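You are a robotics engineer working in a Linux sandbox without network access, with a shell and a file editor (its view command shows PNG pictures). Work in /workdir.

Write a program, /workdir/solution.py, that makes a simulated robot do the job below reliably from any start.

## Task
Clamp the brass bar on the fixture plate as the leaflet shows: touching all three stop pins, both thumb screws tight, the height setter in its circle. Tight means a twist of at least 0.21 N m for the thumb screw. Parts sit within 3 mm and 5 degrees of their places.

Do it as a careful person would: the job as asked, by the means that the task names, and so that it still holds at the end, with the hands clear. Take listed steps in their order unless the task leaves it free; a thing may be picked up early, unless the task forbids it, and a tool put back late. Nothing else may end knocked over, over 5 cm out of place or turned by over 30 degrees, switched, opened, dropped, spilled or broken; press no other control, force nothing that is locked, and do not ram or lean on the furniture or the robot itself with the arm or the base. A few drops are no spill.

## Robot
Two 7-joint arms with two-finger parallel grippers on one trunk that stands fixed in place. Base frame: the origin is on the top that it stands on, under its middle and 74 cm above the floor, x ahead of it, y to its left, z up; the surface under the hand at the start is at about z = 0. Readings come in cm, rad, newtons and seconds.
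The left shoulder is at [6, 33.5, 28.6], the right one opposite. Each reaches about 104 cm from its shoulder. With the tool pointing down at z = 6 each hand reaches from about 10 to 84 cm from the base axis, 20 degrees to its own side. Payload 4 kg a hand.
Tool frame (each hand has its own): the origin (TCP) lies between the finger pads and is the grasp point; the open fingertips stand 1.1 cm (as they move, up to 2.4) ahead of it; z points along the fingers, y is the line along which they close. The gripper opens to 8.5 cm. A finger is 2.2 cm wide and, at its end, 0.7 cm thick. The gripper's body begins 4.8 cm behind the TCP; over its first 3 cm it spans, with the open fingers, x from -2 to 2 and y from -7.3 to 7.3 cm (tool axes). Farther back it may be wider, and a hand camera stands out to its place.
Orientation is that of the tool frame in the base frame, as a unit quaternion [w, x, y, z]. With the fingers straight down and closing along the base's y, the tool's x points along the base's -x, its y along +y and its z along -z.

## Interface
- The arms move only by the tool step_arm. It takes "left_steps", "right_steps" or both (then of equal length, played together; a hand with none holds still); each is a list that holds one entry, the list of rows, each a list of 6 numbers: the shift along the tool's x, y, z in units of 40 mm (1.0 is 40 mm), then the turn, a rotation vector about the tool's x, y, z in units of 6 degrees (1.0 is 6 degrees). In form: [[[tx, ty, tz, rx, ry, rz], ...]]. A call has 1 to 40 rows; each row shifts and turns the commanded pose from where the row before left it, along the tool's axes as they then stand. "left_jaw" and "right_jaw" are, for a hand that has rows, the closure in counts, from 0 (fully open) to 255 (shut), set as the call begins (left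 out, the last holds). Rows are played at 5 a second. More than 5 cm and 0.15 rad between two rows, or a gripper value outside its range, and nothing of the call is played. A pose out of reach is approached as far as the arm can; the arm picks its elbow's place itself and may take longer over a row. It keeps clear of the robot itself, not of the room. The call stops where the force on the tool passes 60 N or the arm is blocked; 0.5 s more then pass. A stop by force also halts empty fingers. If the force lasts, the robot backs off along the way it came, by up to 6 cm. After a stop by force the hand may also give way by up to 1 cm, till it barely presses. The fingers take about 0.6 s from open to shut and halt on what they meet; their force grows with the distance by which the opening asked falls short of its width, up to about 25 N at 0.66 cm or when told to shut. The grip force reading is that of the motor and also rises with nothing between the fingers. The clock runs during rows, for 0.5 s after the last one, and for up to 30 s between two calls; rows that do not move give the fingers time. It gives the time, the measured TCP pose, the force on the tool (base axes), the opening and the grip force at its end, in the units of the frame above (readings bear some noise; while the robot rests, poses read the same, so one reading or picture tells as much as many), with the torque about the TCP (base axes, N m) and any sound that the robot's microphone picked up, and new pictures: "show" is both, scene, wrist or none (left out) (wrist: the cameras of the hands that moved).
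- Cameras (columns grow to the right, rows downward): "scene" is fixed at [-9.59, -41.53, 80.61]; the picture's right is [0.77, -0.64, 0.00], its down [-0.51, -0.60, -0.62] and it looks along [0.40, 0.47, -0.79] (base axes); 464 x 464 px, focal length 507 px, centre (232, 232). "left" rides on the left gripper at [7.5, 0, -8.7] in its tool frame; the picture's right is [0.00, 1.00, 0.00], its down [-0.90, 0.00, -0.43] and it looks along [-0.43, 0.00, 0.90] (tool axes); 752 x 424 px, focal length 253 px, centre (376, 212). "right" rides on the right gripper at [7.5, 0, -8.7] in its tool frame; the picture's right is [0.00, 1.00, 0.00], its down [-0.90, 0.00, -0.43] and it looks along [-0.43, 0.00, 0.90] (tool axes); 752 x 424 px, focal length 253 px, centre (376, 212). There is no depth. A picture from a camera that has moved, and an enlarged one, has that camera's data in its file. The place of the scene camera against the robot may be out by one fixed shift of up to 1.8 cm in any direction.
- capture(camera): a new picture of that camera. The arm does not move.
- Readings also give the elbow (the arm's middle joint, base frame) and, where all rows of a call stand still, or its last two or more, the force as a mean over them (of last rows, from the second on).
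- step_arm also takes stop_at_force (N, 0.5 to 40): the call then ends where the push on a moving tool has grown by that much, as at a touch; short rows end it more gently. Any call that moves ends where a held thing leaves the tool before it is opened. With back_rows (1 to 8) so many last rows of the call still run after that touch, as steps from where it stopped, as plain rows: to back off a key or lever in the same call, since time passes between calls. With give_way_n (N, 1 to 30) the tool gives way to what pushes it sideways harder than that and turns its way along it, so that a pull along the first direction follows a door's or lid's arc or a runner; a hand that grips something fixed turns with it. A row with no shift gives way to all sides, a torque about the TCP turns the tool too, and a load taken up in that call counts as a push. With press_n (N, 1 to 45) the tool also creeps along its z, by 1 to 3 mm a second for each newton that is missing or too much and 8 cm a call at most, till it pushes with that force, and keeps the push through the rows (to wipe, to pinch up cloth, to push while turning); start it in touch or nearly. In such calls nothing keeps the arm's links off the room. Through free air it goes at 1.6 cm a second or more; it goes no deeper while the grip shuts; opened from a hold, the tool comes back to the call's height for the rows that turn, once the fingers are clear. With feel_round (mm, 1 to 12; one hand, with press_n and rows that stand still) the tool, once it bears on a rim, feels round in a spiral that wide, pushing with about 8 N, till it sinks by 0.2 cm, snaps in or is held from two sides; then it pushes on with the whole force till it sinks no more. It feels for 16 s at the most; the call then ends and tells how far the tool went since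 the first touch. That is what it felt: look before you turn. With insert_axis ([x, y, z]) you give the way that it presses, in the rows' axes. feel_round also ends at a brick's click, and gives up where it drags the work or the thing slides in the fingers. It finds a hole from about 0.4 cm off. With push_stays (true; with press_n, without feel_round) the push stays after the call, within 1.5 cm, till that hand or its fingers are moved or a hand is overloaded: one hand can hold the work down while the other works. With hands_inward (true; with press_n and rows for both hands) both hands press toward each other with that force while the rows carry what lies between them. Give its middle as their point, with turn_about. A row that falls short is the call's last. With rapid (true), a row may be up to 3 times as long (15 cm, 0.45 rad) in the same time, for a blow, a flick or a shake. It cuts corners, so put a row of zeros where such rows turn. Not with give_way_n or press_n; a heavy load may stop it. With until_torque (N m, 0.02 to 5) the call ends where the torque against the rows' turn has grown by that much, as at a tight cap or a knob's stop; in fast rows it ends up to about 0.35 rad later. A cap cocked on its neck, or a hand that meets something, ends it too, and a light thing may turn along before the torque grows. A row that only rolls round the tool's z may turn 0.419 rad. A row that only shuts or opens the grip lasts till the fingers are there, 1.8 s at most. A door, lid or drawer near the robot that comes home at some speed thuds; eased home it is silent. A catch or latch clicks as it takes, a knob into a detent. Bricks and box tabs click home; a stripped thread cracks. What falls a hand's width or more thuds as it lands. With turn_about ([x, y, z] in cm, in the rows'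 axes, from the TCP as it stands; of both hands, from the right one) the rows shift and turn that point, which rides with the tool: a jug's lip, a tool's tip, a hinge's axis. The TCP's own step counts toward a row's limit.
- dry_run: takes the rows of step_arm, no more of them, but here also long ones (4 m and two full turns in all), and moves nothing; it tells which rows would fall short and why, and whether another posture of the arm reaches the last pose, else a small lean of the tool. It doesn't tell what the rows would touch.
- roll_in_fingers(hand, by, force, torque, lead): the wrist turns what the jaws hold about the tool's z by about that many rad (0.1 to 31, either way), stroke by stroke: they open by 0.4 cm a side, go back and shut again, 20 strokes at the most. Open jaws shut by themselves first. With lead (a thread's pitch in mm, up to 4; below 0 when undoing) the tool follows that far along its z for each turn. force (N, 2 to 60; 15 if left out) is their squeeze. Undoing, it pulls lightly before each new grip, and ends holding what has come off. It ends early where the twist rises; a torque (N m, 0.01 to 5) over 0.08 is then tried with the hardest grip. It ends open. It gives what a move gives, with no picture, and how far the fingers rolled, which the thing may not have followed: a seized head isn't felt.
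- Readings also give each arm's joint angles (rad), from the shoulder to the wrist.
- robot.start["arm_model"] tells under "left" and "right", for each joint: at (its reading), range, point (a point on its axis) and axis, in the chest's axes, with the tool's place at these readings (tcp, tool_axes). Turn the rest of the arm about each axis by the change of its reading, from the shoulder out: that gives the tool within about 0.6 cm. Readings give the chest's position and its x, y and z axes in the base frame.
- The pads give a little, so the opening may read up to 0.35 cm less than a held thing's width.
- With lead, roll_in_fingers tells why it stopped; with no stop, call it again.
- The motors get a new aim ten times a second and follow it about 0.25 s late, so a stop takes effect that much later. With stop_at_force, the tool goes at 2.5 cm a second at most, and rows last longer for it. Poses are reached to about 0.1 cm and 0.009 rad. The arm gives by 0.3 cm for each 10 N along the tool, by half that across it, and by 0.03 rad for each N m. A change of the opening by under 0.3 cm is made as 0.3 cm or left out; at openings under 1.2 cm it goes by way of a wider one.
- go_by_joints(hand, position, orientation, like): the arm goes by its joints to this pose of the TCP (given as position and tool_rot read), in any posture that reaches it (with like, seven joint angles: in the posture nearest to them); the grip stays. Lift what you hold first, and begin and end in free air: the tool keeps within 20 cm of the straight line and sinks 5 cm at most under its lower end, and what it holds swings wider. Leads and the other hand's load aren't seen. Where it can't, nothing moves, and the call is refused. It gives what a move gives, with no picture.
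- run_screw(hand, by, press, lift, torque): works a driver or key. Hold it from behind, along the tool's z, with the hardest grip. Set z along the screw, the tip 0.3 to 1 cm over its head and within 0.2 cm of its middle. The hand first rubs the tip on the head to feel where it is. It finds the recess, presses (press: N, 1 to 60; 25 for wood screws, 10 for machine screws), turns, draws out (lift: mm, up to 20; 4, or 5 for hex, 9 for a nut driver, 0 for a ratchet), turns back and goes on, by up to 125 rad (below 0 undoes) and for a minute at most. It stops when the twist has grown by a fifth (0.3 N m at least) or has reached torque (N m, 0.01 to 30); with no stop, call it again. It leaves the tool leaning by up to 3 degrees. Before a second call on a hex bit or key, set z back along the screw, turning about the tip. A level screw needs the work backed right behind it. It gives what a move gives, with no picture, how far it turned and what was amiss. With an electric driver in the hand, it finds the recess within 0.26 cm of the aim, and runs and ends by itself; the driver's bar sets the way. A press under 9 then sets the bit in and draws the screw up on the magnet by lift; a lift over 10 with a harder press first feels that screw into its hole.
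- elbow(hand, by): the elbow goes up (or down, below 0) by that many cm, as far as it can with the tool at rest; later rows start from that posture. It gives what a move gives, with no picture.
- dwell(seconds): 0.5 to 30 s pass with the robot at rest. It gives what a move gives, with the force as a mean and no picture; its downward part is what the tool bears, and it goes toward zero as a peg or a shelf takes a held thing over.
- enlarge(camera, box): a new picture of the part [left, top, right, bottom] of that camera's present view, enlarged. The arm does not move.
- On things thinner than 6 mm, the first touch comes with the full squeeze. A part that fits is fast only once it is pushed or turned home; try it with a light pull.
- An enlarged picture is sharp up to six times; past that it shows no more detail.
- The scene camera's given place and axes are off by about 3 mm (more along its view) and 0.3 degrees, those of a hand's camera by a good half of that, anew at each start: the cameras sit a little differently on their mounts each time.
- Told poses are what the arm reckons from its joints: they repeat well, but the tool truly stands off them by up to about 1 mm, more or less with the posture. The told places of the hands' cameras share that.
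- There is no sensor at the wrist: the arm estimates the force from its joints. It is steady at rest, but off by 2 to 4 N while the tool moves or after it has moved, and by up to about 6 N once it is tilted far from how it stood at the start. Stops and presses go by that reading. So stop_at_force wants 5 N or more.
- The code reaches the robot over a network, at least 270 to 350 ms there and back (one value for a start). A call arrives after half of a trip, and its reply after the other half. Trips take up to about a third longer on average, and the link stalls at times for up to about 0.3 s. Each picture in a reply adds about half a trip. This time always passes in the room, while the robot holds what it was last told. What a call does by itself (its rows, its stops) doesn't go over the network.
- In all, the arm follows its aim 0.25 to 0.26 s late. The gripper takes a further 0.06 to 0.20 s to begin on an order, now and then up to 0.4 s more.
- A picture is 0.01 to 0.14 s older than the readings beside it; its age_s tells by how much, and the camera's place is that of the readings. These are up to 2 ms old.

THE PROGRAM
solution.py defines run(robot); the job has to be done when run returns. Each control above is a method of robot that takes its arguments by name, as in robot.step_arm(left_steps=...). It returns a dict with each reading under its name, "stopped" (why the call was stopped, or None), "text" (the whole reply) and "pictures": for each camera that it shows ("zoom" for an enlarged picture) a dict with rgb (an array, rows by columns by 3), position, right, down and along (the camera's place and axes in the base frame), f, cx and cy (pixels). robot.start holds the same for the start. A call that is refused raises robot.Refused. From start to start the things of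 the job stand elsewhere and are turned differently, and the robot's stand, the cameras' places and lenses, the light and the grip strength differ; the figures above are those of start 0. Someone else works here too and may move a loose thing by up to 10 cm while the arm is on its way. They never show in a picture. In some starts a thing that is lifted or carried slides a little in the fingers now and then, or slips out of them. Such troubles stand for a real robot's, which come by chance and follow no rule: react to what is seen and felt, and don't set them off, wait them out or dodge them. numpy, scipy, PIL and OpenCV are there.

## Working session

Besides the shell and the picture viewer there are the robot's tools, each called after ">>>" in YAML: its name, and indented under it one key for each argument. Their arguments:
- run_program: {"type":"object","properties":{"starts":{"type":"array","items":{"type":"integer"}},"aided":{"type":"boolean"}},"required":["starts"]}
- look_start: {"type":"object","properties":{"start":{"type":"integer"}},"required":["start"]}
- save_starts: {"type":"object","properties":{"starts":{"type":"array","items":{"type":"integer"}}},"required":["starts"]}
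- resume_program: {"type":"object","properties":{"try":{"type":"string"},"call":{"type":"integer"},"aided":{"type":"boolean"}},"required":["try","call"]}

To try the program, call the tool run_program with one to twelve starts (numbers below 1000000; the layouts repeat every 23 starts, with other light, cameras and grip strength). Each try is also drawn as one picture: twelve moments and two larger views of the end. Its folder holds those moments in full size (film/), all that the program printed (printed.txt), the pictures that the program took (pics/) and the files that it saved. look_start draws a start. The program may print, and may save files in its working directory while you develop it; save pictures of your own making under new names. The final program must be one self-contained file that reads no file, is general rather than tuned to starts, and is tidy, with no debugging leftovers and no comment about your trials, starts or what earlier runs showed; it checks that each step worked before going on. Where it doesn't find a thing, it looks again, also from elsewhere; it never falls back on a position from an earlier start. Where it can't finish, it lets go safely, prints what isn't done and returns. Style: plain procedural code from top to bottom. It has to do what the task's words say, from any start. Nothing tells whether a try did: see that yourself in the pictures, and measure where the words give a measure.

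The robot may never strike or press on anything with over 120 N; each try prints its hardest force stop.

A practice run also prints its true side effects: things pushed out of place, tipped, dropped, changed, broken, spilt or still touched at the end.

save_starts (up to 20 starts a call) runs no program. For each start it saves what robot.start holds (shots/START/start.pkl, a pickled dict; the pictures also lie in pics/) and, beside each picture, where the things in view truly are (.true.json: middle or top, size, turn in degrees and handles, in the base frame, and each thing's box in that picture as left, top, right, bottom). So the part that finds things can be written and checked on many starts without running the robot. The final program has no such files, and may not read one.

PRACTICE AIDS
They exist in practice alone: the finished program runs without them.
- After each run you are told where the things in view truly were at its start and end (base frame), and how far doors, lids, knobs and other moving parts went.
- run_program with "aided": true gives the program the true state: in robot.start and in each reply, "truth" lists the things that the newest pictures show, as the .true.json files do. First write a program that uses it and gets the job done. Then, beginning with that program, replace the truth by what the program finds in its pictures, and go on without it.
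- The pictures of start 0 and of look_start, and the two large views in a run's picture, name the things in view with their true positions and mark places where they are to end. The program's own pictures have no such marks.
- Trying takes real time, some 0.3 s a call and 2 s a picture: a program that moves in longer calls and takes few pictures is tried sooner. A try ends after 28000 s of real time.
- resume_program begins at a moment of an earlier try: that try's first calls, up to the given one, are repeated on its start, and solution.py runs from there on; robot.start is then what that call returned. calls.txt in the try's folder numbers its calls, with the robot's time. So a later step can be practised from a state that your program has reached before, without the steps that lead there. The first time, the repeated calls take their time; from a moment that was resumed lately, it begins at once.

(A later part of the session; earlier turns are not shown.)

```bash
cd /workdir; cat src/70_handle.py src/80_clamp.py src/90_run.py
```

```text
# ---------------------------------------------------------------- handling parts

def ends_of(kind, pose):
    return carried(pose, np.outer((-1, 1), [FLAT[kind][0], 0, 0] if kind in FLAT else ROUND[kind][-1][2] * UP))


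def step_aside(hand):
    """Shift a hand sideways for a second line of sight; tells whether it could."""
    tool = tool_pose(hand)
    ways = np.array([side * 9 * tool[:3, 1] + 3 * UP for side in (1, -1)])
    merit = merits(hand, np.array([tool, tool]), ways, opening(hand), bench_solids(), 0)
    return np.isfinite(merit.max()) and slide(hand, shifted(tool, ways[merit.argmax()]), 1.5, stop_at_force=15)


def inspect(hand, part):
    """Look closely at a loose part and set its pose right; tells whether it is still there.

    Whether a lying screw's tip is up or down shows only from a second place.
    """
    kind, screens = part['kind'], bench_solids([part])
    scope = ends_of(kind, part['pose']), WIDTH[kind] / 2 + 2.5
    views = [close_view(hand, *scope)]
    if kind == 'screw' and step_aside(hand):
        views.append(close_view(hand, *scope))
        slide(hand, views[0]['tool'], 1.5)
    kept, kept_score = settle(kind, part['pose'], views, screens, (0.6, 0.45, 0.3, 0.2, 0.12, 0.1))
    tries = [polished(kept, kept_score, views, screens) if kind == 'screw' else (kept, 1.12 * kept_score)]
    tries.append(identify(kind, coloured_middle(kind, kept), views, screens, heading(kept[:3, 0])))
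    if kind in ROUND and tries[-1][1] < SURE[kind] + 0.08:
        tries.append(identify(kind, strongest_colour(kind, part['pose'], views), views, screens))
    pose, score = max(tries, key=lambda item: item[1])
    note('inspect', kind, part['pose'], len(views), [(item, round(value, 2)) for item, value in tries])
    if score < SURE[kind] / (1 + 0.5 * min(doubts(kind, part['pose']), 2)):
        return False
    part['pose'] = pose
    return True


def adjusted(part, move):
    """A move carried over to where its part is now seen, if that is near and still clear; else None."""
    was, solids = move['pick'] @ move['grip'], bench_solids([part])
    pose = min(variants(part['kind'], part['pose']), key=lambda item: angle_between(item, was))
    pick = pose @ np.linalg.inv(move['grip'])
    merit = merits(move['hand'], pick[None], move['away'], move['open'], solids, floor_under(pose, solids))
    near = angle_between(pose, was) < 0.2 and np.linalg.norm((pose - was)[:3, 3]) < 1.5
    return dict(move, pick=pick) if near and np.isfinite(merit[0]) else None


def approach(part, move, goal):
    """Bring a hand over a part, as it truly lies; gives the move as then planned, or None."""
    for _ in range(4):
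        hand = move['hand']
        if not go_to(hand, hover_of(move)):
            break
        set_jaw(hand, move['open'])
        if not inspect(hand, part):
            S['doubted'].append((part['kind'], part['pose'][:3, 3]))
            seek(part, part['pose'][:3, 3])
            break
        ready = adjusted(part, move)
        move = ready or plan(part, goal)
        if ready or move is None:
            return move
    avoid(move['hand'], move['pick'])
    return None


def still_holds(hand):
    return abs(opening(hand) - S['gripped']) < 0.35


def let_go(hand, width, away):
    """Open the fingers and draw back."""
    set_jaw(hand, width)
    S['held'] = None
    slide(hand, shifted(tool_pose(hand), away), 1.2)


def close_on(move):
    """Come down from over a part and grip it; tells whether the fingers found its width."""
    hand = move['hand']
    reached = slide(hand, hover_of(move)) and slide(hand, move['pick'], 0.4, stop_at_force=10)
    if reached:
        set_jaw(hand, 0)
    note('grip', reached, opening(hand), tool_pose(hand)[:3, 3] - move['pick'][:3, 3])
    if reached and abs(opening(hand) - move['width']) < 0.5:
        return True
    let_go(hand, move['open'], hover_of(move)[:3, 3] - tool_pose(hand)[:3, 3])
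    avoid(hand, move['pick'])
    return False


def take(part, move):
    """Grip a part and lift it; tells whether the hand then holds it."""
    hand = move['hand']
    if not close_on(move):
        return False
    S.update(held=part, holder=hand, gripped=opening(hand))
    S['grip'] = np.linalg.inv(tool_pose(hand)) @ move['pick'] @ move['grip']
    if not move['cramped']:
        S['grip'][1, 3] = 0
    slide(hand, shifted(tool_pose(hand), move['away']), 1.0)
    return still_holds(hand)


def lower(hand, pose, force=8):
    """Come down to a pose, the last of the way slowly; gives by how much the tool stays above it."""
    near = shifted(pose, UP)
    if tool_pose(hand)[2, 3] < near[2, 3] + 0.3 or slide(hand, near, 0.5, stop_at_force=10):
        slide(hand, shifted(pose, -0.1 * UP), 0.15, stop_at_force=force)
    note('lower', round(tool_pose(hand)[2, 3] - pose[2, 3], 2), S['now'][hand + '_contact_force'], opening(hand))
    return tool_pose(hand)[2, 3] - pose[2, 3]


def set_down(part, move):
    """Leave the held part on an open place, and look for it there if it did not come down as meant."""
    hand = move['hand']
    as_meant = lower(hand, move['place']) < 0.5 and still_holds(hand)
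    part['pose'] = move['target']
    let_go(hand, move['open'] + 0.6, HOVER * UP)
    if not as_meant:
        seek(part, part['pose'][:3, 3])


def sighted_shift(views, strap=None):
    """By how much pictures show the plate, or a fitted strap, off its known place.

    A strap may also have swung round its post; that goes into its pose.
    """
    kind, pose = ('plate', S['plate']) if strap is None else ('strap', strap['pose'])
    screens = [solid for solid in bench_solids([strap]) if top_of(solid) > PLATE_TOP + 0.1]
    if S['held']:
        screens += part_solids(S['held']['kind'], tool_pose(S['holder']) @ S['grip'])
    pivot = [0 if strap is None else STRAP_HOLES[0], 0, 0]
    seen, agreement = fit(kind, pose, views, (0.15, 0.15, 1e-3, 1e-4, 1e-4, 1e-3 if strap is None else 0.04),
                          (0.4, 0.3, 0.2, 0.12, 0.08), screens, pivot=carried(pose, pivot))
    shift = (carried(seen, pivot) - carried(pose, pivot)) * (agreement > 0.15)
    note('shift', kind, shift, round(np.degrees(angle_between(seen, pose)), 1), round(agreement, 2))
    if strap is not None and agreement > 0.25:
        strap['pose'] = shifted(seen, -shift)
    return shift


def watch(hand, points):
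    """Bring the other hand to see some points from along this one's closing line; tells whether it does."""
    idle, tool, tools, worth = other(hand), tool_pose(hand), [], []
    for side, skew, rise, distance in itertools.product((0, PI), np.linspace(-0.7, 0.7, 5), (0.45, 0.7), (24, 36)):
        eye = points.mean(0) + turn((heading(tool[:3, 1]) + side + skew) * UP) @ turn([0, -rise, 0]) @ [distance, 0, 0]
        if not hidden(arm_solids(hand) + tall_solids(), points, eye).any():
            axes = [hand_axes(yaw, tilt) for yaw in np.arange(0, 2 * PI, PI / 6) for tilt in (0.4, 0, -0.4, -0.8)]
            tools += [frame(eye - item @ CAMERA_IN_TOOL, item) for item in axes]
            worth += [6 * np.cos(skew) * np.cos(rise) - 0.06 * distance] * len(axes)
    tools = np.reshape(tools, (-1, 4, 4))
    local = ((points - tools[:, None, :3, 3]) @ tools[:, :3, :3]).reshape(-1, 3)
    lens = dict(bare_view(idle), tool=np.eye(4))
    shown = (in_picture(lens, pixels(lens, local), 50)
             & ~hidden(hand_solids(np.eye(4), opening(idle)), local, CAMERA_IN_TOOL)).reshape(-1, len(points)).all(1)
    if not shown.any():
        return False
    holder = arm_solids(hand) + arm_solids(hand, posture_at(hand, shifted(tool, -HOVER * UP)))
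    solids = bench_solids() + [(pose, half + 3, is_round) for pose, half, is_round in holder]
    merit = merits(idle, tools[shown], 0 * UP, opening(idle), solids, 0) + np.array(worth)[shown]
    merit -= 0.2 * np.abs(posture(idle, tools[shown])[0] - joints(idle)).max(1)
    note('watch', idle, tools[shown][merit.argmax()], merit.max())
    for pose in tools[shown][np.argsort(-merit)[:min(np.isfinite(merit).sum(), 12)]]:
        if route(idle, joints(idle), posture_at(idle, pose), opening(idle), bench_solids() + arm_solids(hand), None):
            return swing_to(idle, pose)
    return False


def aim(cameras, target, strap):
    """Look at the held part over its target; gives the tool pose that puts it there.

    A screw is aimed at the hole of its strap; if it is not seen in the fingers, None is given.
    """
    kind, tool = S['held']['kind'], tool_pose(S['holder'])
    held, axes = tool @ S['grip'], tool[:3, :3]
    views = [close_view(hand, [*ends_of(kind, held), *ends_of(kind, target)], WIDTH[kind] / 2 + 2.2) for hand in cameras]
    shifts = [sighted_shift([view], strap) for view in views[::-1]][::-1]
    views = [dict(view, tool=shifted(view['tool'], shifts[0] - shift)) for view, shift in zip(views, shifts)]
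    pivot = carried(tool, (tip_ahead(opening(S['holder'])) - 0.5) * UP)
    doubt = (0.3, 0.1, 0.3, 0.03, 0.1, 0.03) if len(views) > 1 else (0.3, 0.1, 0.015, 0.01, 0.06, 0.01)
    starts = [nudged(held, np.array([0, 0, 0, 0, angle, 0]), pivot, axes)
              for angle in (np.linspace(-0.32, 0.32, 9) if len(views) > 1 else [0])]
    seen, agreement = max((fit(kind, start, views, doubt, (0.4, 0.3, 0.2, 0.15, 0.12, 0.08), axes=axes, pivot=pivot)
                           for start in starts), key=lambda item: item[1])
    note('aim', kind, len(views), ((seen - held)[:3, 3] @ axes), np.degrees(Rotation.from_matrix(seen[:3, :3] @ held[:3, :3].T).as_rotvec() @ axes), round(agreement, 2), seen)
    if agreement > (0.2 if strap is None else 0.3):
        held, S['grip'] = seen, np.linalg.inv(tool) @ seen
    elif strap is not None:
        return None
    target = shifted(target, shifts[0] + strap_swing(strap))
    if kind in ROUND:
        target[:3, :3] = turn(np.cross(held[:3, 2], UP)) @ held[:3, :3]
    return target @ np.linalg.inv(S['grip'])


def strap_swing(strap):
    """By how much a strap's screw hole stands off the plate's, as the strap has swung round its post."""
    if strap is None:
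        return 0 * UP
    return (STRAP_HOLES[1] - STRAP_HOLES[0]) * (strap['pose'] - strap['home'])[:3, 0]


def sink(hand, pose, allowed, may_feel):
    """Lower the held part to a pose, feeling round for its hole if need be; tells whether it got there."""
    if lower(hand, pose, 6) > allowed and may_feel and still_holds(hand):
        command('step_arm', **{hand + '_steps': [[[0.0] * 6] * 3]}, press_n=8, feel_round=3,
                insert_axis=[*map(float, -tool_pose(hand)[2, :3])])
        note('feel', tool_pose(hand)[:3, 3] - pose[:3, 3])
    return tool_pose(hand)[2, 3] - pose[2, 3] < allowed and still_holds(hand)


def has_room(hand, pose):
    """Whether the hand can come down to a pose to which it must first be turned."""
    solids = bench_solids()
    return (angle_between(pose, tool_pose(hand)) < 0.08
            or np.isfinite(merits(hand, pose[None], HOVER * UP, opening(hand), solids, PLATE_TOP)[0]))


def insert(hand, target, depth, strap):
    """Bring the held part down on its target, which it enters by this depth; tells whether it did.

    A screw is watched from the side too. It goes into its strap first and draws that into line.
    """
    cameras = [hand]
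    if strap is not None and watch(hand, target[:3, 3] + np.outer((0.5, 2, 4, 6), UP)):
        cameras.append(other(hand))
    pose = aim(cameras, target, strap)
    for attempt in range(4):
        if pose is None or not has_room(hand, pose):
            break
        above = shifted(pose, (depth + 0.7) * UP)
        if not slide(hand, above, 0.5, stop_at_force=10) and tool_pose(hand)[2, 3] > above[2, 3]:
            slide(hand, shifted(tool_pose(hand), 0.7 * UP))
        pose = aim(cameras, target, strap) if still_holds(hand) else None
        if pose is None or not has_room(hand, pose):
            break
        slide(hand, shifted(pose, (tool_pose(hand) - pose)[2, 3] * UP))
        if strap is None:
            if sink(hand, pose, max(depth - 0.35, 0.45), depth > 0 and attempt > 0):
                return True
        elif sink(hand, shifted(pose, (depth - 1.2) * UP), 0.5, attempt > 1):
            slide(hand, shifted(tool_pose(hand), -strap_swing(strap)), 0.1)
            if sink(hand, shifted(tool_pose(hand), (pose - tool_pose(hand))[2, 3] * UP), 0.6, False):
                strap['pose'] = strap['home']
                return True
    return False


def sighted_pose(hand, part, target):
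    """The pose at which a close look shows a part on or near its target, or None."""
    kind, screens = part['kind'], bench_solids([part])
    view = close_view(hand, ends_of(kind, target), WIDTH[kind] / 2 + 2.5)
    part['pose'] = target
    shift = sighted_shift([view])
    doubt = (0.015, 0.015, 0.5, 1e-4, 1e-4, 1e-4) if kind in SINKS else (0.4, 0.4, 1e-3, 1e-4, 1e-4, 0.05)
    seen, agreement = fit(kind, shifted(target, shift), [view], doubt, (0.5, 0.35, 0.2, 0.12, 0.08), screens)
    score = certainty(kind, seen, agreement, [view], screens)
    note('seated', kind, (seen - target)[:3, 3] - shift, round(np.degrees(angle_between(seen, target)), 1), round(score, 2))
    return shifted(seen, -shift) if score > SURE[kind] else None


def is_seated(hand, part, target):
    """Look at a part, from other sides too if need be; tells whether it sits at its target."""
    kind = part['kind']
    for hand in itertools.chain([hand], viewpoints(target[:3, 3], 3)):
        pose = sighted_pose(hand, part, target)
        if pose is None:
            continue
        off = (pose - target)[:3, 3]
        straight = kind in ROUND or angle_between(pose, target) < 0.07
        if straight and np.hypot(*off[:2]) < OFF_ALLOWED.get(kind, 0.35) and off[2] < 0.6:
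            part['pose'] = target if kind in RING_OF else pose
            return True
        if kind not in RING_OF:
            part['pose'] = pose
            return False
    seek(part, target[:3, 3])
    return False


def fitted(kind, near):
    return min((part for part in S['parts'] if part['kind'] == kind and part['home'] is not None),
               key=lambda part: np.linalg.norm((part['pose'] - near)[:3, 3]))


def push_bar(hand):
    """Push the held bar to its end pin, then press it to the two side pins with one open finger."""
    ahead, along = S['plate'][:3, :2].T
    slide(hand, shifted(tool_pose(hand), 0.8 * along), 0.1, stop_at_force=14)
    note('end push', tool_pose(hand)[:3, 3], S['now'][hand + '_contact_force'], opening(hand))
    set_jaw(hand, WIDTH['bar'] + PLAY)
    S['held'], start = None, tool_pose(hand)
    slide(hand, shifted(start, 1.3 * ahead), 0.1, stop_at_force=12)
    note('push', (tool_pose(hand) - start)[:3, 3], S['now'][hand + '_contact_force'], opening(hand))
    slide(hand, shifted(tool_pose(hand), 0.5 * along), 0.1)
    note('drag', (tool_pose(hand) - start)[:3, 3], S['now'][hand + '_contact_force'], opening(hand))
    slide(hand, shifted(tool_pose(hand), (0.2 - (tool_pose(hand) - start)[:3, 3] @ ahead) * ahead), 0.2)


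def move_over(points, aways, width):
    """Bring the better placed hand, fingers down, so that a point of it lies over a place."""
    tools = np.array([frame(points[1] - hand_axes(yaw) @ points[0], hand_axes(yaw))
                      for yaw in np.arange(0, 2 * PI, PI / 12)])
    merit = np.array([merits(hand, tools, aways, width, bench_solids(S['parts']), 0)
                      - 0.1 * np.abs(posture(hand, tools)[0] - joints(hand)).max(1)
                      - 0.02 * np.linalg.norm(tool_pose(hand)[:3, 3] - points[1]) for hand in SIDE])
    for which, i in zip(*np.unravel_index(np.argsort(-merit, axis=None)[:4], merit.shape)):
        if np.isfinite(merit[which, i]) and go_to(list(SIDE)[which], shifted(tools[i], aways)):
            set_jaw(list(SIDE)[which], width)
            return list(SIDE)[which]
    return None


def touches_pins(bar):
    """Look straight down between the bar and each stop pin; tells whether no gap shows."""
    holes, views = np.array(holes_for('pin')), []
    contacts = holes + 0.6 * unit(bar['pose'][:3, 3] - holes) + 2 * UP
    hand = move_over((CAMERA_IN_TOOL, contacts.mean(0) + 17 * UP), 0 * UP, 5.0)
    if hand is None:
        return False
    for contact in contacts:
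        slide(hand, shifted(tool_pose(hand), contact + 17 * UP - carried(tool_pose(hand), CAMERA_IN_TOOL)))
        views.append(close_view(hand, [contact], 3.0))
    shift, gaps = sighted_shift(views), []
    for hole, view in zip(holes, views):
        seen = fit('bar', shifted(bar['pose'], shift), [view], (0.2, 0.2, 1e-3, 1e-4, 1e-4, 0.02),
                   (0.3, 0.2, 0.12, 0.08, 0.06), bench_solids([bar]))[0]
        gaps.append(distance_to(part_solids('bar', seen), (hole + shift + 1.6 * UP)[None])[0] - WIDTH['pin'] / 2)
    note('gaps', np.round(gaps, 3).tolist().__repr__())
    return max(gaps) < GAP_ALLOWED


def push_home(bar):
    """See that the bar touches its pins, and push it again while it does not."""
    for _ in range(3):
        if touches_pins(bar):
            return
        picks = [pick for pick in pick_options('bar', bar['pose'], bench_solids([bar])) if suits('bar', pick['grip'])]
        if picks and go_to(picks[0]['hand'], hover_of(picks[0])):
            hand = picks[0]['hand']
            set_jaw(hand, picks[0]['open'])
            if close_on(picks[0]):
                push_bar(hand)
                let_go(hand, picks[0]['open'], HOVER * UP)
                bar['pose'] = bar['home']


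def install(part, move):
    """Fit the held part at its goal; tells whether it sits there."""
    hand, kind, target = move['hand'], part['kind'], move['target']
    depth = {**SINKS, 'strap': 0.8, 'screw': 3.5}.get(kind, 0.0)
    strap = fitted('strap', target) if kind == 'screw' else None
    short_of_pins = -0.2 * (S['plate'][:3, 0] + S['plate'][:3, 1]) * (kind == 'bar')
    if not insert(hand, shifted(target, short_of_pins), depth, strap):
        avoid(hand, move['place'])
        return False
    if kind == 'bar':
        push_bar(hand)
    let_go(hand, move['open'], HOVER * UP)
    return is_seated(hand, part, target)


def seek(part, place):
    """Look for a part that is not where it was."""
    forget(part)
    look_round(place * [1, 1, 0])


def put_aside(part, move):
    """Leave the held part on an open place, else where it came from, else right below the hand."""
    hand, kind = move['hand'], part['kind']
    slide(hand, shifted(tool_pose(hand), max(move['place'][2, 3] + HOVER - tool_pose(hand)[2, 3], 0) * UP), 1.0)
    hold = dict(move, pick=tool_pose(hand), grip=S['grip'])
    aside = staging(kind, [hold], np.arccos(np.clip(part['pose'][2, 2], -1, 1)), None, bench_solids())
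    for way in filter(None, (aside, dict(move, place=move['pick'], target=part['pose']))):
        if opening(hand) > EMPTY and go_to(hand, shifted(way['place'], HOVER * UP)):
            set_down(part, way)
            return
    if opening(hand) > EMPTY:
        lay_down(hand)


def lay_down(hand):
    """Lower whatever the hand holds till it touches, and let go."""
    slide(hand, shifted(tool_pose(hand), -tool_pose(hand)[2, 3] * UP), 0.5, stop_at_force=8)
    set_jaw(hand, min(opening(hand) + PLAY, FULLY_OPEN))
    slide(hand, shifted(tool_pose(hand), HOVER * UP), 1.2)


def carry_out(part, move):
    """Make one move with a part; tells whether the part then sits at its goal."""
    hand, part['moves'] = move['hand'], part.get('moves', 0) + 1
    note('move', part['kind'], hand, move['pick'], move['place'], move['final'], move['cramped'])
    if take(part, move) and go_to(hand, shifted(move['place'], HOVER * UP)) and still_holds(hand):
        if not move['final']:
            set_down(part, move)
        elif install(part, move):
            return True
    if S['held'] is not None and opening(hand) > EMPTY:
        put_aside(part, move)
    if S['held'] is not None:
        S['held'] = None
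        seek(part, tool_pose(hand)[:3, 3])
    return False


def fit_part(kind, goal):
    """Do one step of the leaflet; tells whether a part of this kind then sits at its goal."""
    note('step', kind)
    S['avoided'], surveys = [], 0
    for _ in range(24):
        part, move = next_move(kind, goal)
        if move is None:
            if surveys == 3:
                break
            S['avoided'], surveys = [], surveys + 1
            look_again(kind, surveys)
            continue
        move = approach(part, move, goal if part['kind'] == kind else None)
        if move is not None and carry_out(part, move):
            part['home'] = goal
            return True
    return False


def look_again(kind, count):
    """Seek afresh the loose parts of a kind, then all over the bench those that are missing."""
    note('look again', kind, count)
    for part in [part for part in S['parts'] if part['kind'] == kind and part['home'] is None]:
        seek(part, part['pose'][:3, 3])
    if missing(kind):
        find_parts(overview(2.0 * count), *S['bench'], strictness=1.25 - 0.25 * count)


def part_at(goal):
    return next((part for part in S['parts'] if np.array_equal(part['home'], goal)), None)


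def fit_all(kinds):
    """Do the steps for some kinds of part in their order, and again those that a last look finds undone."""
    steps = [(kind, goal) for kind, goal in goals() if kind in kinds]
    for _ in range(3):
        if not all(part_at(goal) or fit_part(kind, goal) for kind, goal in steps):
            return False
        parts = [part_at(goal) for _, goal in steps]
        hand = move_over((CAMERA_IN_TOOL, S['plate'][:3, 3] + 24 * UP), 0 * UP, 5.0) if len(parts) > 1 else None
        for part in parts if hand else []:
            if not is_seated(hand, part, part['home']):
                part['home'] = None
        if all(part_at(goal) for _, goal in steps):
            return True
    return False
# ---------------------------------------------------------------- the thumb screws

def twist(hand, screw, angle, torque, force=15):
    """Turn the knob between the fingers; tells whether its twist rose to the torque."""
    if not command('roll_in_fingers', hand=hand, by=angle, force=force, torque=torque, lead=np.sign(angle) * PITCH):
        return False
    screw['turned'] = screw.get('turned', 0) + np.sign(angle) * abs(S['now'].get('fingers rolled', 0))
    note('twist', angle, torque, S['now'].get('fingers rolled'), tool_pose(hand))
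    return 'twist' in (S['now']['stopped'] or '')


def run_down(hand, screw):
    """Turn a screw till it bears on its strap; a stop long before that is tried again."""
    stops = 0
    for _ in range(6):
        stops += twist(hand, screw, 13, SNUG)
        if stops == 3 or (stops and screw.get('turned', 0) > 0.7 * FULL_RUN):
            return True
    return False


def tighten(hand, screw):
    """Give a screw a hard last stroke, then test that it holds the torque."""
    for _ in range(4):
        twist(hand, screw, 0.6, 2 * TIGHT, 60)
        if twist(hand, screw, 0.4, TIGHT):
            return True
    return False


def loosen(hand, screw):
    return not twist(hand, screw, -3, 3 * TIGHT, 60)


def work_knob(screw, action):
    """Bring the fingers round a screw's knob, do the action and draw back; tells whether it worked."""
    knob = screw['pose'][:3, 3] + 1.7 * UP
    hand = move_over((tip_ahead(WIDTH['screw']) * UP, knob), HOVER * UP, WIDTH['screw'] + 1.2)
    if hand is None:
        return False
    shift = sighted_shift([close_view(hand, [knob], 4.0)], fitted('strap', screw['pose']))
    worked = slide(hand, shifted(tool_pose(hand), shift - HOVER * UP), 0.4, stop_at_force=10) and action(hand, screw)
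    slide(hand, shifted(tool_pose(hand), HOVER * UP), 1.2)
    if worked:
        screw['pose'] = shifted(screw['home'], -THREAD_RUN * UP)
    return worked


def refit(screw):
    """Set a screw in afresh that turns without taking its thread; tells whether both screws then sit."""
    screw.update(home=None, turned=0)
    return fit_all(['screw'])


def clamp(bar):
    """Tighten both screws evenly with the bar against its pins; gives what is not done."""
    S['avoided'], touching = [], True
    for _ in range(4):
        screws = [part for part in S['parts'] if part['kind'] == 'screw']
        for screw in screws if not touching else []:
            work_knob(screw, loosen)
        push_home(bar)
        snug = [work_knob(screw, run_down) for screw in screws]
        tight = [all(snug) and work_knob(screw, tighten) for screw in screws]
        touching = touches_pins(bar)
        idle = [screw for screw, seated in zip(screws, snug) if not seated and screw.get('turned', 0) > 2 * FULL_RUN]
        if (touching and all(tight)) or (idle and not refit(idle[0])):
            break
    faults = {'the thumb screws are not both tight': not all(tight), 'the bar is not against all pins': not touching}
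    return [fault for fault, found in faults.items() if found]
# ---------------------------------------------------------------- the job

def do_job():
    """Work through the leaflet; gives what is not done."""
    if not survey():
        return ['the fixture plate was not found']
    faults = ['the thumb screws are not tightened']
    for kinds in (SINKS, ['bar'], ['strap'], ['screw'], ['setter']):
        if not fit_all(kinds):
            break
        if 'bar' in kinds:
            push_home(fitted('bar', S['plate']))
        if 'screw' in kinds:
            faults = clamp(fitted('bar', S['plate']))
    unfitted = [kind for kind, goal in goals() if not part_at(goal)]
    return [f'{unfitted.count(kind)} x {kind} not fitted' for kind in dict.fromkeys(unfitted)] + faults


def run(robot):
    unseen = [box(frame([70, 0, 0]), (25, 45, 24)), box(frame([72, 0, 100]), (10, 200, 100)),
              box(frame([0, -62, 100]), (200, 10, 100))]
    S.update(robot=robot, now=robot.start, parts=[], held=None, doubted=[], avoided=[], white={},
             mount={hand: nominal_mount() for hand in SIDE}, fixed={'unseen': unseen},
             bench=(np.array([0, -48.0]), np.array([62, 50.0])))
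    try:
        undone = do_job()
    except (robot.Refused, ArithmeticError, LookupError, ValueError) as error:
        note('CRASH', traceback.format_exc())
        undone = [f'the job was broken off ({error})']
        if S['held'] is not None:
            lay_down(S['holder'])
            S['held'] = None
    for hand in SIDE:
        swing_to(hand, rest_pose(hand))
    print('Not done: ' + '; '.join(undone) + '.' if undone else 'Done.')
```

```bash
cd /workdir; cat tools/lg.sh tools/at.sh tools/dev.py; cat /tmp/res.py /tmp/ed.py; for s in 48 49 50 51 53 54 55 56 57 58 59 61; do echo "== $s: $(tail -1 runs/027_start$s/log.txt | cut -c1-100)  moves $(grep -c ' move ' runs/027_start$s/log.txt) noroute $(grep -c 'no route' runs/027_start$s/log.txt) avoided $(grep -c 'avoided' runs/027_start$s/log.txt) lookround $(grep -c 'look round' runs/027_start$s/log.txt) again $(grep -c 'look again' runs/027_start$s/log.txt)"; done
```

```text
#!/bin/bash
# lg.sh RUN FROM TO
awk -v a=${2:-0} -v b=${3:-9999} '($1>=a && $1<=b) || $1 !~ /^[0-9]+$/' /workdir/runs/$1/log.txt | grep -vE ' shift | push | drag ' | sed -E 's/ +/ /g; s/the force on the tool changed by as much as was asked.*/touch/' | cut -c1-${W:-200}
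#!/bin/bash
# at.sh RUN PATTERN [N] : call number in calls.txt at the N-th log line with PATTERN
t=$(grep "$2" /workdir/runs/$1/log.txt | sed -n ${3:-1}p | awk '{print $2}')
awk -v t=$t -v r=$1 '$2<=t+0.05 {c=$1} END {print r, c, t}' /workdir/runs/$1/calls.txt


# ================= dev only
import pickle, time, traceback, os
DEV = {'calls': 0, 'truth': {}, 'log': None, 'looks': []}
NAMES = {'rest button': 'button', 'stop pin': 'pin', 'heel post': 'post', 'brass bar': 'bar', 'clamp strap': 'strap', 'thumb screw': 'screw', 'height setter': 'setter'}
def _fmt(a):
    if isinstance(a, np.ndarray) and a.shape == (4, 4):
        tilt = np.degrees(np.arccos(np.clip(a[2, 2], -1, 1))); v = a[:3, 0] if abs(a[2, 2]) > .95 or a[2, 2] < -.45 else -a[:3, 2]
        return '(%.2f,%.2f,%.2f t%.0f y%.0f)' % (*a[:3, 3], tilt, np.degrees(heading(v)))
    if isinstance(a, np.ndarray): return '[' + ' '.join('%.2f' % v for v in a.ravel()) + ']'
    if isinstance(a, (list, tuple)): return '[' + ' '.join(_fmt(x) for x in a) + ']'
    if isinstance(a, (float, np.floating)): return '%.2f' % a
    return str(a)
def note(*a):
    extra = ''
    if a[0] in ('inspect', 'seated', 'aim') and DEV.get('last'):
        c = [t for t in DEV['last'] if NAMES.get(t['name']) == a[1]]
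        if c:
            t = min(c, key=lambda t: np.linalg.norm(np.array(t['centre']) - (a[-1][:3, 3] if a[0] == 'aim' else tool_pose(DEV['hand'])[:3, 3] * [1, 1, .5])))
            extra = ' TRUE %s t%d y%d' % (t['centre'], t['tilt'], t['yaw'])
    DEV['log'].write('%4d %6.1f %s%s\n' % (DEV['calls'], S['now']['time_s'], ' '.join(_fmt(x) for x in a), extra)); DEV['log'].flush()
    if a[0] == 'step':
        pickle.dump(_snap(), open('S_%d.pkl' % DEV['calls'], 'wb'))
def _snap():
    return pickle.loads(pickle.dumps({k: ({a: b for a, b in v.items() if a not in ('pictures', 'truth')} if k == 'now' else v) for k, v in S.items() if k != 'robot'}))
class _Robot:
    def __init__(self, robot): self.r = robot; self.start = robot.start; self.Refused = robot.Refused
    def __getattr__(self, name):
        def call(**k):
            DEV['calls'] += 1
            try: r = getattr(self.r, name)(**k)
            except self.Refused as e:
                note('REFUSED', name, str(e)[:150]); raise
            if name in ('enlarge', 'capture'):
                DEV['last'] = r.get('truth'); DEV['hand'] = k['camera']
                pic = list(r['pictures'].values())[0]
                pickle.dump((DEV['calls'], k['camera'], {a: b for a, b in pic.items() if a != 'rgb'}, _snap(), r.get('truth')), DEV['lookfile']); DEV['lookfile'].flush()
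            elif r['stopped']: note('  stopped', name, r['stopped'][:110])
            return r
        return call
_run = run
def run(robot):
    import threading
    dog = threading.Timer(3600, lambda: os._exit(3)); dog.daemon = True; dog.start()
    DEV['log'] = open('log.txt', 'w'); DEV['lookfile'] = open('looks.pkl', 'wb')
    try: (dev_main if 'dev_main' in globals() else _run)(_Robot(robot))
    except Exception:
        DEV['log'].write(traceback.format_exc()); print('CRASH', traceback.format_exc()[-300:])
    DEV['log'].write('cpu %.0f\n' % time.process_time()); DEV['log'].close()
def resume(robot, path, calls):
    S.update(pickle.load(open(path, 'rb'))); DEV['calls'] = calls
    if not robot.start.get('pictures') or len(robot.start['pictures']) < 3:
        robot.start = dict(robot.start, pictures={h: dict(rgb=np.zeros((424, 752, 3), np.uint8), f=252.9, cx=376, cy=212) for h in SIDE})
    S['robot'] = robot
def dev_main(robot):
    import glob
    for f in glob.glob('/workdir/runs/*/S_*.pkl'):
        s = pickle.load(open(f, 'rb'))
        if abs(s['now']['time_s'] - robot.start['time_s']) < 5 and np.abs(np.array(s['now']['left_position']) - robot.start['left_position']).max() < .1 and np.abs(np.array(s['now']['right_position']) - robot.start['right_position']).max() < .1:
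            print(f); resume(robot, f, int(f.split('_')[-1][:-4])); break
    S['now'] = robot.r.start
    undone = []
    for kinds in KINDS:
        if not fit_all(kinds): print('failed', kinds); break
        if 'bar' in kinds: push_home(fitted('bar', S['plate']))
        if 'screw' in kinds and CLAMP: print(clamp(fitted('bar', S['plate'])))
def sub(p,a,b,n=1):
    s=open(p).read(); assert a in s,(p,a); open(p,'w').write(s.replace(a,b) if n==0 else s.replace(a,b,n))
def between(p,a,b,new):
    s=open(p).read(); i=s.index(a); j=s.index(b,i) if b else len(s); open(p,'w').write(s[:i]+new+s[j:])
G='src/10_geom.py'; M='src/20_motion.py'; F='src/40_fit.py'; V='src/50_survey.py'; P='src/55_parts.py'; PL='src/60_plan.py'; H='src/70_handle.py'; C='src/80_clamp.py'; R='src/90_run.py'; HD='src/00_head.py'
== 48: cpu 55  moves 17 noroute 0 avoided 0 lookround 0 again 0
== 49: cpu 56  moves 18 noroute 0 avoided 0 lookround 0 again 0
== 50: cpu 54  moves 17 noroute 1 avoided 0 lookround 0 again 0
== 51: cpu 59  moves 20 noroute 0 avoided 2 lookround 1 again 0
== 53: cpu 53  moves 20 noroute 0 avoided 2 lookround 1 again 0
== 54: cpu 62  moves 21 noroute 0 avoided 4 lookround 1 again 0
== 55: cpu 114  moves 22 noroute 0 avoided 5 lookround 5 again 3
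== 56: cpu 71  moves 22 noroute 0 avoided 2 lookround 1 again 1
== 57: cpu 57  moves 19 noroute 0 avoided 3 lookround 1 again 0
== 58: cpu 57  moves 18 noroute 0 avoided 0 lookround 0 again 0
== 59: cpu 69  moves 29 noroute 2 avoided 4 lookround 5 again 4
== 61: cpu 52  moves 17 noroute 0 avoided 0 lookround 0 again 0
```

```bash
cd /workdir; grep -n "step setter" runs/027_start59/log.txt | head; awk '/step setter/{f=1} f' runs/027_start59/log.txt | cut -c1-230 | head -60
```

```text
292: 543 1475.1 step setter
 543 1475.1 step setter
 546 1481.7 inspect setter (38.15,-28.29,1.00 t0 y-0) 1 [[(38.09,-28.03,1.00 t0 y-0) 0.29] [(38.09,-28.03,1.00 t0 y-0) 0.26]] TRUE [38.2, -28.3, 1.0] t0 y40
 546 1481.7 move setter left (38.09,-28.03,3.20 t180 y-165) (26.04,-6.18,7.40 t180 y-105) True False
 549 1488.9 grip True 2.60 [-0.01 0.02 -0.01]
 552 1495.3 shift plate [-0.25 0.20 -0.00] 0.00 0.43
 552 1495.3 aim setter 1 [-0.05 0.16 -0.00] [0.09 -3.37 0.01] 0.25 (25.94,-6.09,11.76 t4 y75) TRUE [26.0, -6.1, 11.7] t0 y100
 554 1499.0 shift plate [0.00 0.00 0.00] 0.00 0.00
 554 1499.0 aim setter 1 [0.04 0.12 0.00] [0.06 1.20 0.00] 0.42 (25.70,-5.93,5.80 t1 y75) TRUE [25.9, -5.9, 5.8] t3 y100
 556 1502.3 lower 0.03 [1.90 0.80 1.70] 2.60
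 559 1505.6 shift plate [-0.26 0.16 0.00] 0.00 0.47
 559 1505.6 seated setter [0.25 -0.15 -0.00] 0.00 0.22 TRUE [26.3, -6.2, 5.2] t0 y101
 562 1508.3 inspect setter (26.30,-6.33,5.19 t0 y75) 1 [[(26.03,-6.18,5.19 t0 y75) 0.24] [(26.02,-6.18,5.20 t0 y-0) 0.21]] TRUE [26.3, -6.2, 5.2] t0 y101
 562 1508.3 move setter left (26.03,-6.18,7.40 t180 y-105) (26.04,-6.18,7.40 t180 y-105) True False
 565 1515.5 grip True 2.60 [-0.02 0.03 -0.02]
 568 1518.8 shift plate [-0.26 0.16 -0.00] 0.00 0.44
 568 1518.8 aim setter 1 [-0.01 0.17 0.00] [0.11 -3.84 0.01] 0.27 (25.91,-6.18,11.64 t3 y75) TRUE [26.0, -6.2, 11.7] t0 y101
 570 1522.6 shift plate [0.00 0.00 0.00] 0.00 0.00
 570 1522.6 aim setter 1 [0.06 0.10 0.00] [0.07 1.72 0.01] 0.41 (25.65,-6.05,5.93 t1 y75) TRUE [25.9, -6.0, 5.9] t4 y101
 572 1524.1   stopped step_arm stopped in row 6 (left hand): the force on the tool changed by as much as was asked; the commanded pose now li
 572 1526.4 lower 0.02 [1.90 0.10 0.20] 2.60
 575 1529.6 shift plate [-0.30 0.20 -0.00] 0.00 0.47
 575 1529.6 seated setter [0.30 -0.15 -0.00] 0.20 0.20 TRUE [26.3, -6.2, 5.2] t0 y101
 578 1532.4 inspect setter (26.35,-6.33,5.19 t0 y75) 1 [[(26.08,-6.20,5.19 t0 y75) 0.21] [(26.07,-6.20,5.20 t0 y0) 0.20]] TRUE [26.3, -6.2, 5.2] t0 y101
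 578 1532.4 move setter left (26.08,-6.20,7.40 t180 y-105) (26.04,-6.18,7.40 t180 y-105) True False
 581 1539.7 grip True 2.60 [0.00 -0.04 0.04]
 584 1543.0 shift plate [-0.30 0.20 -0.00] 0.00 0.38
 584 1543.0 aim setter 1 [-0.02 0.16 -0.00] [0.07 -3.10 0.00] 0.26 (25.86,-6.10,11.70 t3 y75) TRUE [26.0, -6.1, 11.6] t0 y101
 586 1546.8 shift plate [0.00 0.00 0.00] 0.00 0.00
 586 1546.8 aim setter 1 [0.03 0.11 0.01] [0.06 1.03 0.00] 0.41 (25.67,-5.95,5.84 t1 y75) TRUE [25.9, -5.9, 5.8] t3 y101
 588 1550.3 lower 0.04 [3.00 -0.20 2.00] 2.60
 591 1553.5 shift plate [-0.25 0.18 0.00] 0.00 0.54
 591 1553.5 seated setter [0.31 -0.15 -0.00] 0.20 0.20 TRUE [26.3, -6.2, 5.2] t0 y101
 594 1556.4 inspect setter (26.36,-6.33,5.19 t0 y75) 1 [[(26.08,-6.17,5.19 t0 y75) 0.20] [(26.08,-6.17,5.20 t0 y-0) 0.19]] TRUE [26.3, -6.2, 5.2] t0 y101
 594 1556.4 move setter left (26.08,-6.17,7.40 t180 y-105) (26.04,-6.18,7.40 t180 y-105) True False
 597 1563.4 grip True 2.60 [-0.01 -0.02 0.04]
 600 1566.6 shift plate [-0.28 0.19 -0.00] 0.00 0.45
 600 1566.6 aim setter 1 [-0.02 0.16 -0.00] [0.09 -3.71 0.00] 0.26 (25.93,-6.08,11.68 t4 y75) TRUE [26.1, -6.1, 11.6] t0 y101
 602 1570.2 shift plate [0.00 0.00 0.00] 0.00 0.00
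 602 1570.2 aim setter 1 [0.04 0.11 0.01] [0.06 1.46 0.00] 0.41 (25.57,-5.96,5.87 t1 y75) TRUE [25.8, -5.9, 5.9] t3 y101
 604 1573.6 lower 0.04 [2.40 -0.40 2.10] 2.60
 607 1576.8 shift plate [-0.29 0.16 0.00] 0.00 0.47
 607 1576.8 seated setter [0.30 -0.17 -0.00] 0.20 0.20 TRUE [26.3, -6.2, 5.2] t0 y101
 610 1579.7 inspect setter (26.35,-6.35,5.19 t0 y75) 1 [[(26.06,-6.22,5.19 t0 y75) 0.22] [(26.06,-6.23,5.20 t0 y-0) 0.19]] TRUE [26.3, -6.2, 5.2] t0 y101
 610 1579.7 move setter left (26.06,-6.22,7.40 t180 y-105) (26.04,-6.18,7.40 t180 y-105) True False
 613 1587.0 grip True 2.60 [-0.00 -0.02 0.05]
 616 1590.3 shift plate [-0.28 0.19 -0.00] 0.00 0.44
 616 1590.3 aim setter 1 [-0.02 0.17 -0.00] [0.07 -3.41 0.00] 0.27 (25.89,-6.15,11.63 t3 y75) TRUE [26.1, -6.1, 11.6] t0 y101
 618 1594.0 shift plate [0.00 0.00 0.00] 0.00 0.00
 618 1594.0 aim setter 1 [0.04 0.11 0.01] [-0.00 1.39 -0.00] 0.40 (25.71,-5.98,5.84 t1 y75) TRUE [26.0, -6.0, 5.8] t3 y101
 620 1597.4 lower 0.04 [1.20 -0.40 0.50] 2.60
 623 1600.6 shift plate [-0.26 0.16 -0.00] 0.00 0.47
 623 1600.6 seated setter [0.32 -0.12 -0.00] 0.20 0.20 TRUE [26.3, -6.1, 5.2] t0 y101
 626 1603.5 inspect setter (26.37,-6.30,5.19 t0 y75) 1 [[(26.10,-6.13,5.19 t0 y75) 0.19] [(26.10,-6.13,5.20 t0 y0) 0.18]] TRUE [26.3, -6.1, 5.2] t0 y101
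 626 1603.5 move setter left (26.10,-6.13,7.40 t180 y-105) (26.04,-6.18,7.40 t180 y-105) True False
 629 1610.7 grip True 2.60 [-0.03 0.02 0.05]
 632 1613.9 shift plate [-0.25 0.17 -0.00] 0.00 0.45
 632 1613.9 aim setter 1 [0.01 0.17 -0.00] [0.07 -3.49 0.00] 0.28 (25.92,-6.19,11.65 t3 y75) TRUE [26.1, -6.2, 11.6] t0 y102
 634 1617.7 shift plate [0.00 0.00 0.00] 0.00 0.00
 634 1617.7 aim setter 1 [0.05 0.10 0.00] [0.11 1.50 0.01] 0.41 (25.67,-6.02,5.90 t1 y75) TRUE [26.0, -6.0, 5.9] t3 y101
 636 1621.4 lower 0.01 [0.80 0.20 4.80] 2.60
```

```bash
cd /workdir; for s in 48 49 50 51 53 54 55 56 57 58 59 61; do echo "== $s"; grep 'shift plate' runs/027_start$s/log.txt | python3 -c "
import sys,re,numpy as np
a=np.array([[float(x) for x in re.findall(r'-?\d+\.\d+',l.split('plate')[1])] for l in sys.stdin])
ok=a[:,4]>0.15
n=np.hypot(a[ok,0],a[ok,1]); print(len(a),(~ok).sum(),'median %.2f p90 %.2f max %.2f'%(np.median(n),np.percentile(n,90),n.max()))"; grep "seated setter" runs/027_start$s/log.txt | head -2 | cut -c1-140;  grep "seated bar" runs/027_start$s/log.txt | tail -1 | cut -c1-140; done; cat tools/ld.py
```

```text
== 48
55 1 median 0.13 p90 0.24 max 0.31
 421 1216.2 seated setter [-0.00 -0.02 0.00] 0.00 0.35 TRUE [31.0, -1.0, 5.2] t0 y-36
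 218  480.6 seated bar [0.09 0.08 -0.00] 0.10 0.41 TRUE [31.1, -0.9, 3.6] t0 y-90
== 49
54 7 median 0.19 p90 0.22 max 0.24
 458 1341.3 seated setter [-0.05 -0.06 0.00] 0.00 0.35 TRUE [31.0, 8.9, 5.2] t0 y-120
 238  551.8 seated bar [0.09 0.11 -0.00] 0.20 0.48 TRUE [31.1, 9.1, 3.6] t0 y-90
== 50
56 5 median 0.11 p90 0.16 max 0.21
 434 1213.8 seated setter [-0.02 0.11 -0.00] 0.00 0.38 TRUE [31.0, -0.9, 5.2] t0 y-169
 232  513.1 seated bar [0.08 0.08 0.00] 0.00 0.60 TRUE [31.1, -0.9, 3.6] t0 y90
== 51
56 5 median 0.14 p90 0.19 max 0.25
 474 1293.0 seated setter [0.10 0.17 0.00] 0.00 0.36 TRUE [31.1, 9.1, 5.2] t0 y36
 272  595.5 seated bar [0.09 0.11 -0.00] 0.00 0.45 TRUE [31.1, 9.1, 3.6] t0 y-90
== 53
56 4 median 0.09 p90 0.14 max 0.23
 476 1280.8 seated setter [0.02 0.02 -0.00] 0.00 0.22 TRUE [31.0, -11.0, 5.2] t0 y-115
 269  590.8 seated bar [0.08 0.09 0.00] 0.20 0.56 TRUE [31.1, -10.9, 3.6] t0 y-90
== 54
55 3 median 0.11 p90 0.16 max 0.25
 492 1349.5 seated setter [0.04 0.01 -0.00] 0.00 0.33 TRUE [31.0, -11.0, 5.2] t0 y172
 264  591.2 seated bar [0.11 0.06 -0.00] 0.20 0.46 TRUE [31.1, -10.9, 3.6] t0 y-90
== 55
48 3 median 0.11 p90 0.13 max 0.15
 301  643.7 seated bar [0.09 0.09 -0.00] 0.10 0.33 TRUE [21.1, -10.9, 3.6] t0 y90
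== 56
61 2 median 0.14 p90 0.20 max 0.31
 636 1847.5 seated setter [-0.20 0.12 0.00] 0.00 0.28 TRUE [30.8, 9.2, 5.2] t0 y95
 652 1871.8 seated setter [-0.02 0.18 0.00] 0.00 0.29 TRUE [31.0, 9.2, 5.2] t0 y95
 316  724.8 seated bar [0.09 0.08 0.00] 0.10 0.62 TRUE [31.1, 9.1, 3.6] t0 y-90
== 57
54 2 median 0.10 p90 0.17 max 0.21
 448 1256.9 seated setter [-0.03 0.06 -0.00] 0.00 0.22 TRUE [25.9, -0.9, 5.2] t0 y-62
 273  625.4 seated bar [0.08 0.09 0.00] 0.10 0.66 TRUE [26.1, -0.9, 3.6] t0 y-90
== 58
55 5 median 0.15 p90 0.19 max 0.22
 446 1296.7 seated setter [0.05 -0.00 0.00] 0.00 0.32 TRUE [31.0, 9.0, 5.2] t0 y-46
 236  537.3 seated bar [0.09 0.08 -0.00] 0.00 0.43 TRUE [31.1, 9.1, 3.6] t0 y-90
== 59
69 13 median 0.18 p90 0.33 max 0.36
 559 1505.6 seated setter [0.25 -0.15 -0.00] 0.00 0.22 TRUE [26.3, -6.2, 5.2] t0 y101
 575 1529.6 seated setter [0.30 -0.15 -0.00] 0.20 0.20 TRUE [26.3, -6.2, 5.2] t0 y101
 270  600.5 seated bar [0.10 0.12 -0.00] 0.00 0.44 TRUE [26.1, -5.9, 3.6] t0 y90
== 61
54 3 median 0.04 p90 0.17 max 0.22
 423 1182.1 seated setter [-0.02 -0.06 -0.00] 0.10 0.22 TRUE [31.0, -11.1, 5.2] t0 y65
 214  454.7 seated bar [0.09 0.09 0.00] 0.10 0.50 TRUE [31.1, -10.9, 3.6] t0 y90
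import pickle, glob, numpy as np, cv2, sys
def load(s):
    d = sorted(glob.glob(f'/workdir/runs/01[34]_start{s}/log.pkl'))[-1]
    start, log = pickle.load(open(d,'rb'))
    truth={}
    for r in [start]+[r for h,r in log]:
        for t in r.get('truth',[]): truth[(t['name'],tuple(t['centre']))]=t
    return start, log, list(truth.values())
def project(pic,P):
    d=np.asarray(P,float)-pic['position']; z=d@pic['along']
    return np.stack([pic['cx']+pic['f']*(d@pic['right'])/z, pic['cy']+pic['f']*(d@pic['down'])/z],-1), z
def src(*names):
    g={}
    fs=sorted(glob.glob('/workdir/src/*.py'))
    for f in fs: exec(compile(open(f).read(),f,'exec'),g)
    return g
def setup(g,s):
    S=g['S']; S.clear(); st,log,truth=load(s)
    S.update(now=st,parts=[],held=None,fixed={},white={},mount={h:g['nominal_mount']() for h in g['SIDE']})
    views=[]
    for h,r in log:
        S['now']=r; views.append(g['as_view'](h,r['pictures'][h]))
    for h in g['SIDE']: g['balance_white'](h,views)
    return views,truth
def show(ims,cols,name='a'):
    ims=[np.ascontiguousarray(i) for i in ims]
    while len(ims)%cols: ims.append(ims[0]*0)
    cv2.imwrite(f'/workdir/view/{name}.png',np.vstack([np.hstack(ims[i:i+cols]) for i in range(0,len(ims),cols)])[...,::-1])
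def u8(a): 
    a=np.clip(np.nan_to_num(a)*255,0,255).astype(np.uint8)[::-1,::-1]
    return a if a.ndim==3 and a.shape[2]==3 else np.dstack([a]*3)
NAMES={'rest button':'button','stop pin':'pin','heel post':'post','brass bar':'bar','clamp strap':'strap','thumb screw':'screw','height setter':'setter'}
def tparts(truth): return [dict(t,kind=NAMES[t['name']]) for t in truth if t['name'] in NAMES]
def desc(kind,pose):
    tilt=np.degrees(np.arccos(np.clip(pose[2,2],-1,1)))
    v=pose[:3,0] if kind in('bar','strap') else -pose[:3,2]
    return '%s(%.1f,%.1f,%.1f) t%.0f y%.0f'%(kind,*pose[:3,3],tilt,np.degrees(np.arctan2(v[1],v[0])))
def crop(g,view,point,half=3.5,size=220,draw=()):
    c=g['pixels'](view,np.array(point,float)); sc=view['f']/((np.array(point)-g['camera'](view)[:3,3])@g['camera'](view)[:3,2])
    k=size/(2*half*sc); M=np.array([[k,0,size/2-k*(c[0]-.5)],[0,k,size/2-k*(c[1]-.5)]])
    im=cv2.warpAffine(view['rgb'],M,(size,size),flags=cv2.INTER_CUBIC)
    for kind,pose in draw:
        e=g['visible_edges'](kind,pose,view,[])
        for u in (g['pixels'](view,g['carried'](pose,e[0]))-c)*k+size/2:
            if 0<=u[0]<size and 0<=u[1]<size: im[int(u[1]),int(u[0])]=(0,255,0)
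    return np.ascontiguousarray(im[::-1,::-1])
def true_pose(g,t):
    turn,frame,UP=g['turn'],g['frame'],g['UP']; k=t['kind']
    if k in g['FLAT']: return frame(t['centre'],turn(np.radians(t['yaw'])*UP))
    return frame(t['centre'],turn(np.radians(t['yaw']+180)*UP)@turn([0,np.radians(t['tilt']),0]))
def tdesc(tool):
    return '(%.0f,%.0f) y%.0f t%.0f'%(*tool[:2,3],np.degrees(np.arctan2(tool[1,0],tool[0,0])),np.degrees(np.arcsin(tool[2,0])))
def wire(g,view,solids,point,half,size):
    im=crop(g,view,point,half,size)[::-1,::-1].copy()
    c=g['pixels'](view,np.array(point,float)); sc=view['f']/((np.array(point)-g['camera'](view)[:3,3])@g['camera'](view)[:3,2]); k=size/(2*half*sc)
    for pose,h,rd in solids:
        a=np.linspace(0,2*np.pi,40) if rd else np.pi/4+np.arange(5)*np.pi/2
        ring=np.stack([np.cos(a),np.sin(a)],1)*(1 if rd else 2**.5)
        for z in (-1,1):
            P=g['carried'](pose,np.column_stack([ring,0*a+z])*h)
            u=(g['pixels'](view,P)-c)*k+size/2
            if np.abs(u).max()<1e4: cv2.polylines(im,[u.astype(np.int32)],False,(0,255,0),1)
    return np.ascontiguousarray(im[::-1,::-1])
def looks(run):
    out={}
    with open(f'/workdir/runs/{run}/looks.pkl','rb') as f:
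        while True:
            try: r=pickle.load(f)
            except EOFError: break
            out[r[0]]=r
    return out
def look(g,run,call,L=None):
    """restore S at a capture and give (view, truth)"""
    L=L or looks(run); c,hand,meta,snap,truth=L[call]
    g['S'].clear(); g['S'].update(pickle.loads(pickle.dumps(snap)))
    fs=sorted([x for x in glob.glob(f'/workdir/runs/{run}/pics/*.png') if '/000_' not in x],key=lambda x:int(x.split('/')[-1].split('_')[0]))
    f=fs[len(fs)-len(L)+sorted(L).index(call)]
    return g['as_view'](hand,dict(meta,rgb=cv2.imread(f)[...,::-1])),truth
```

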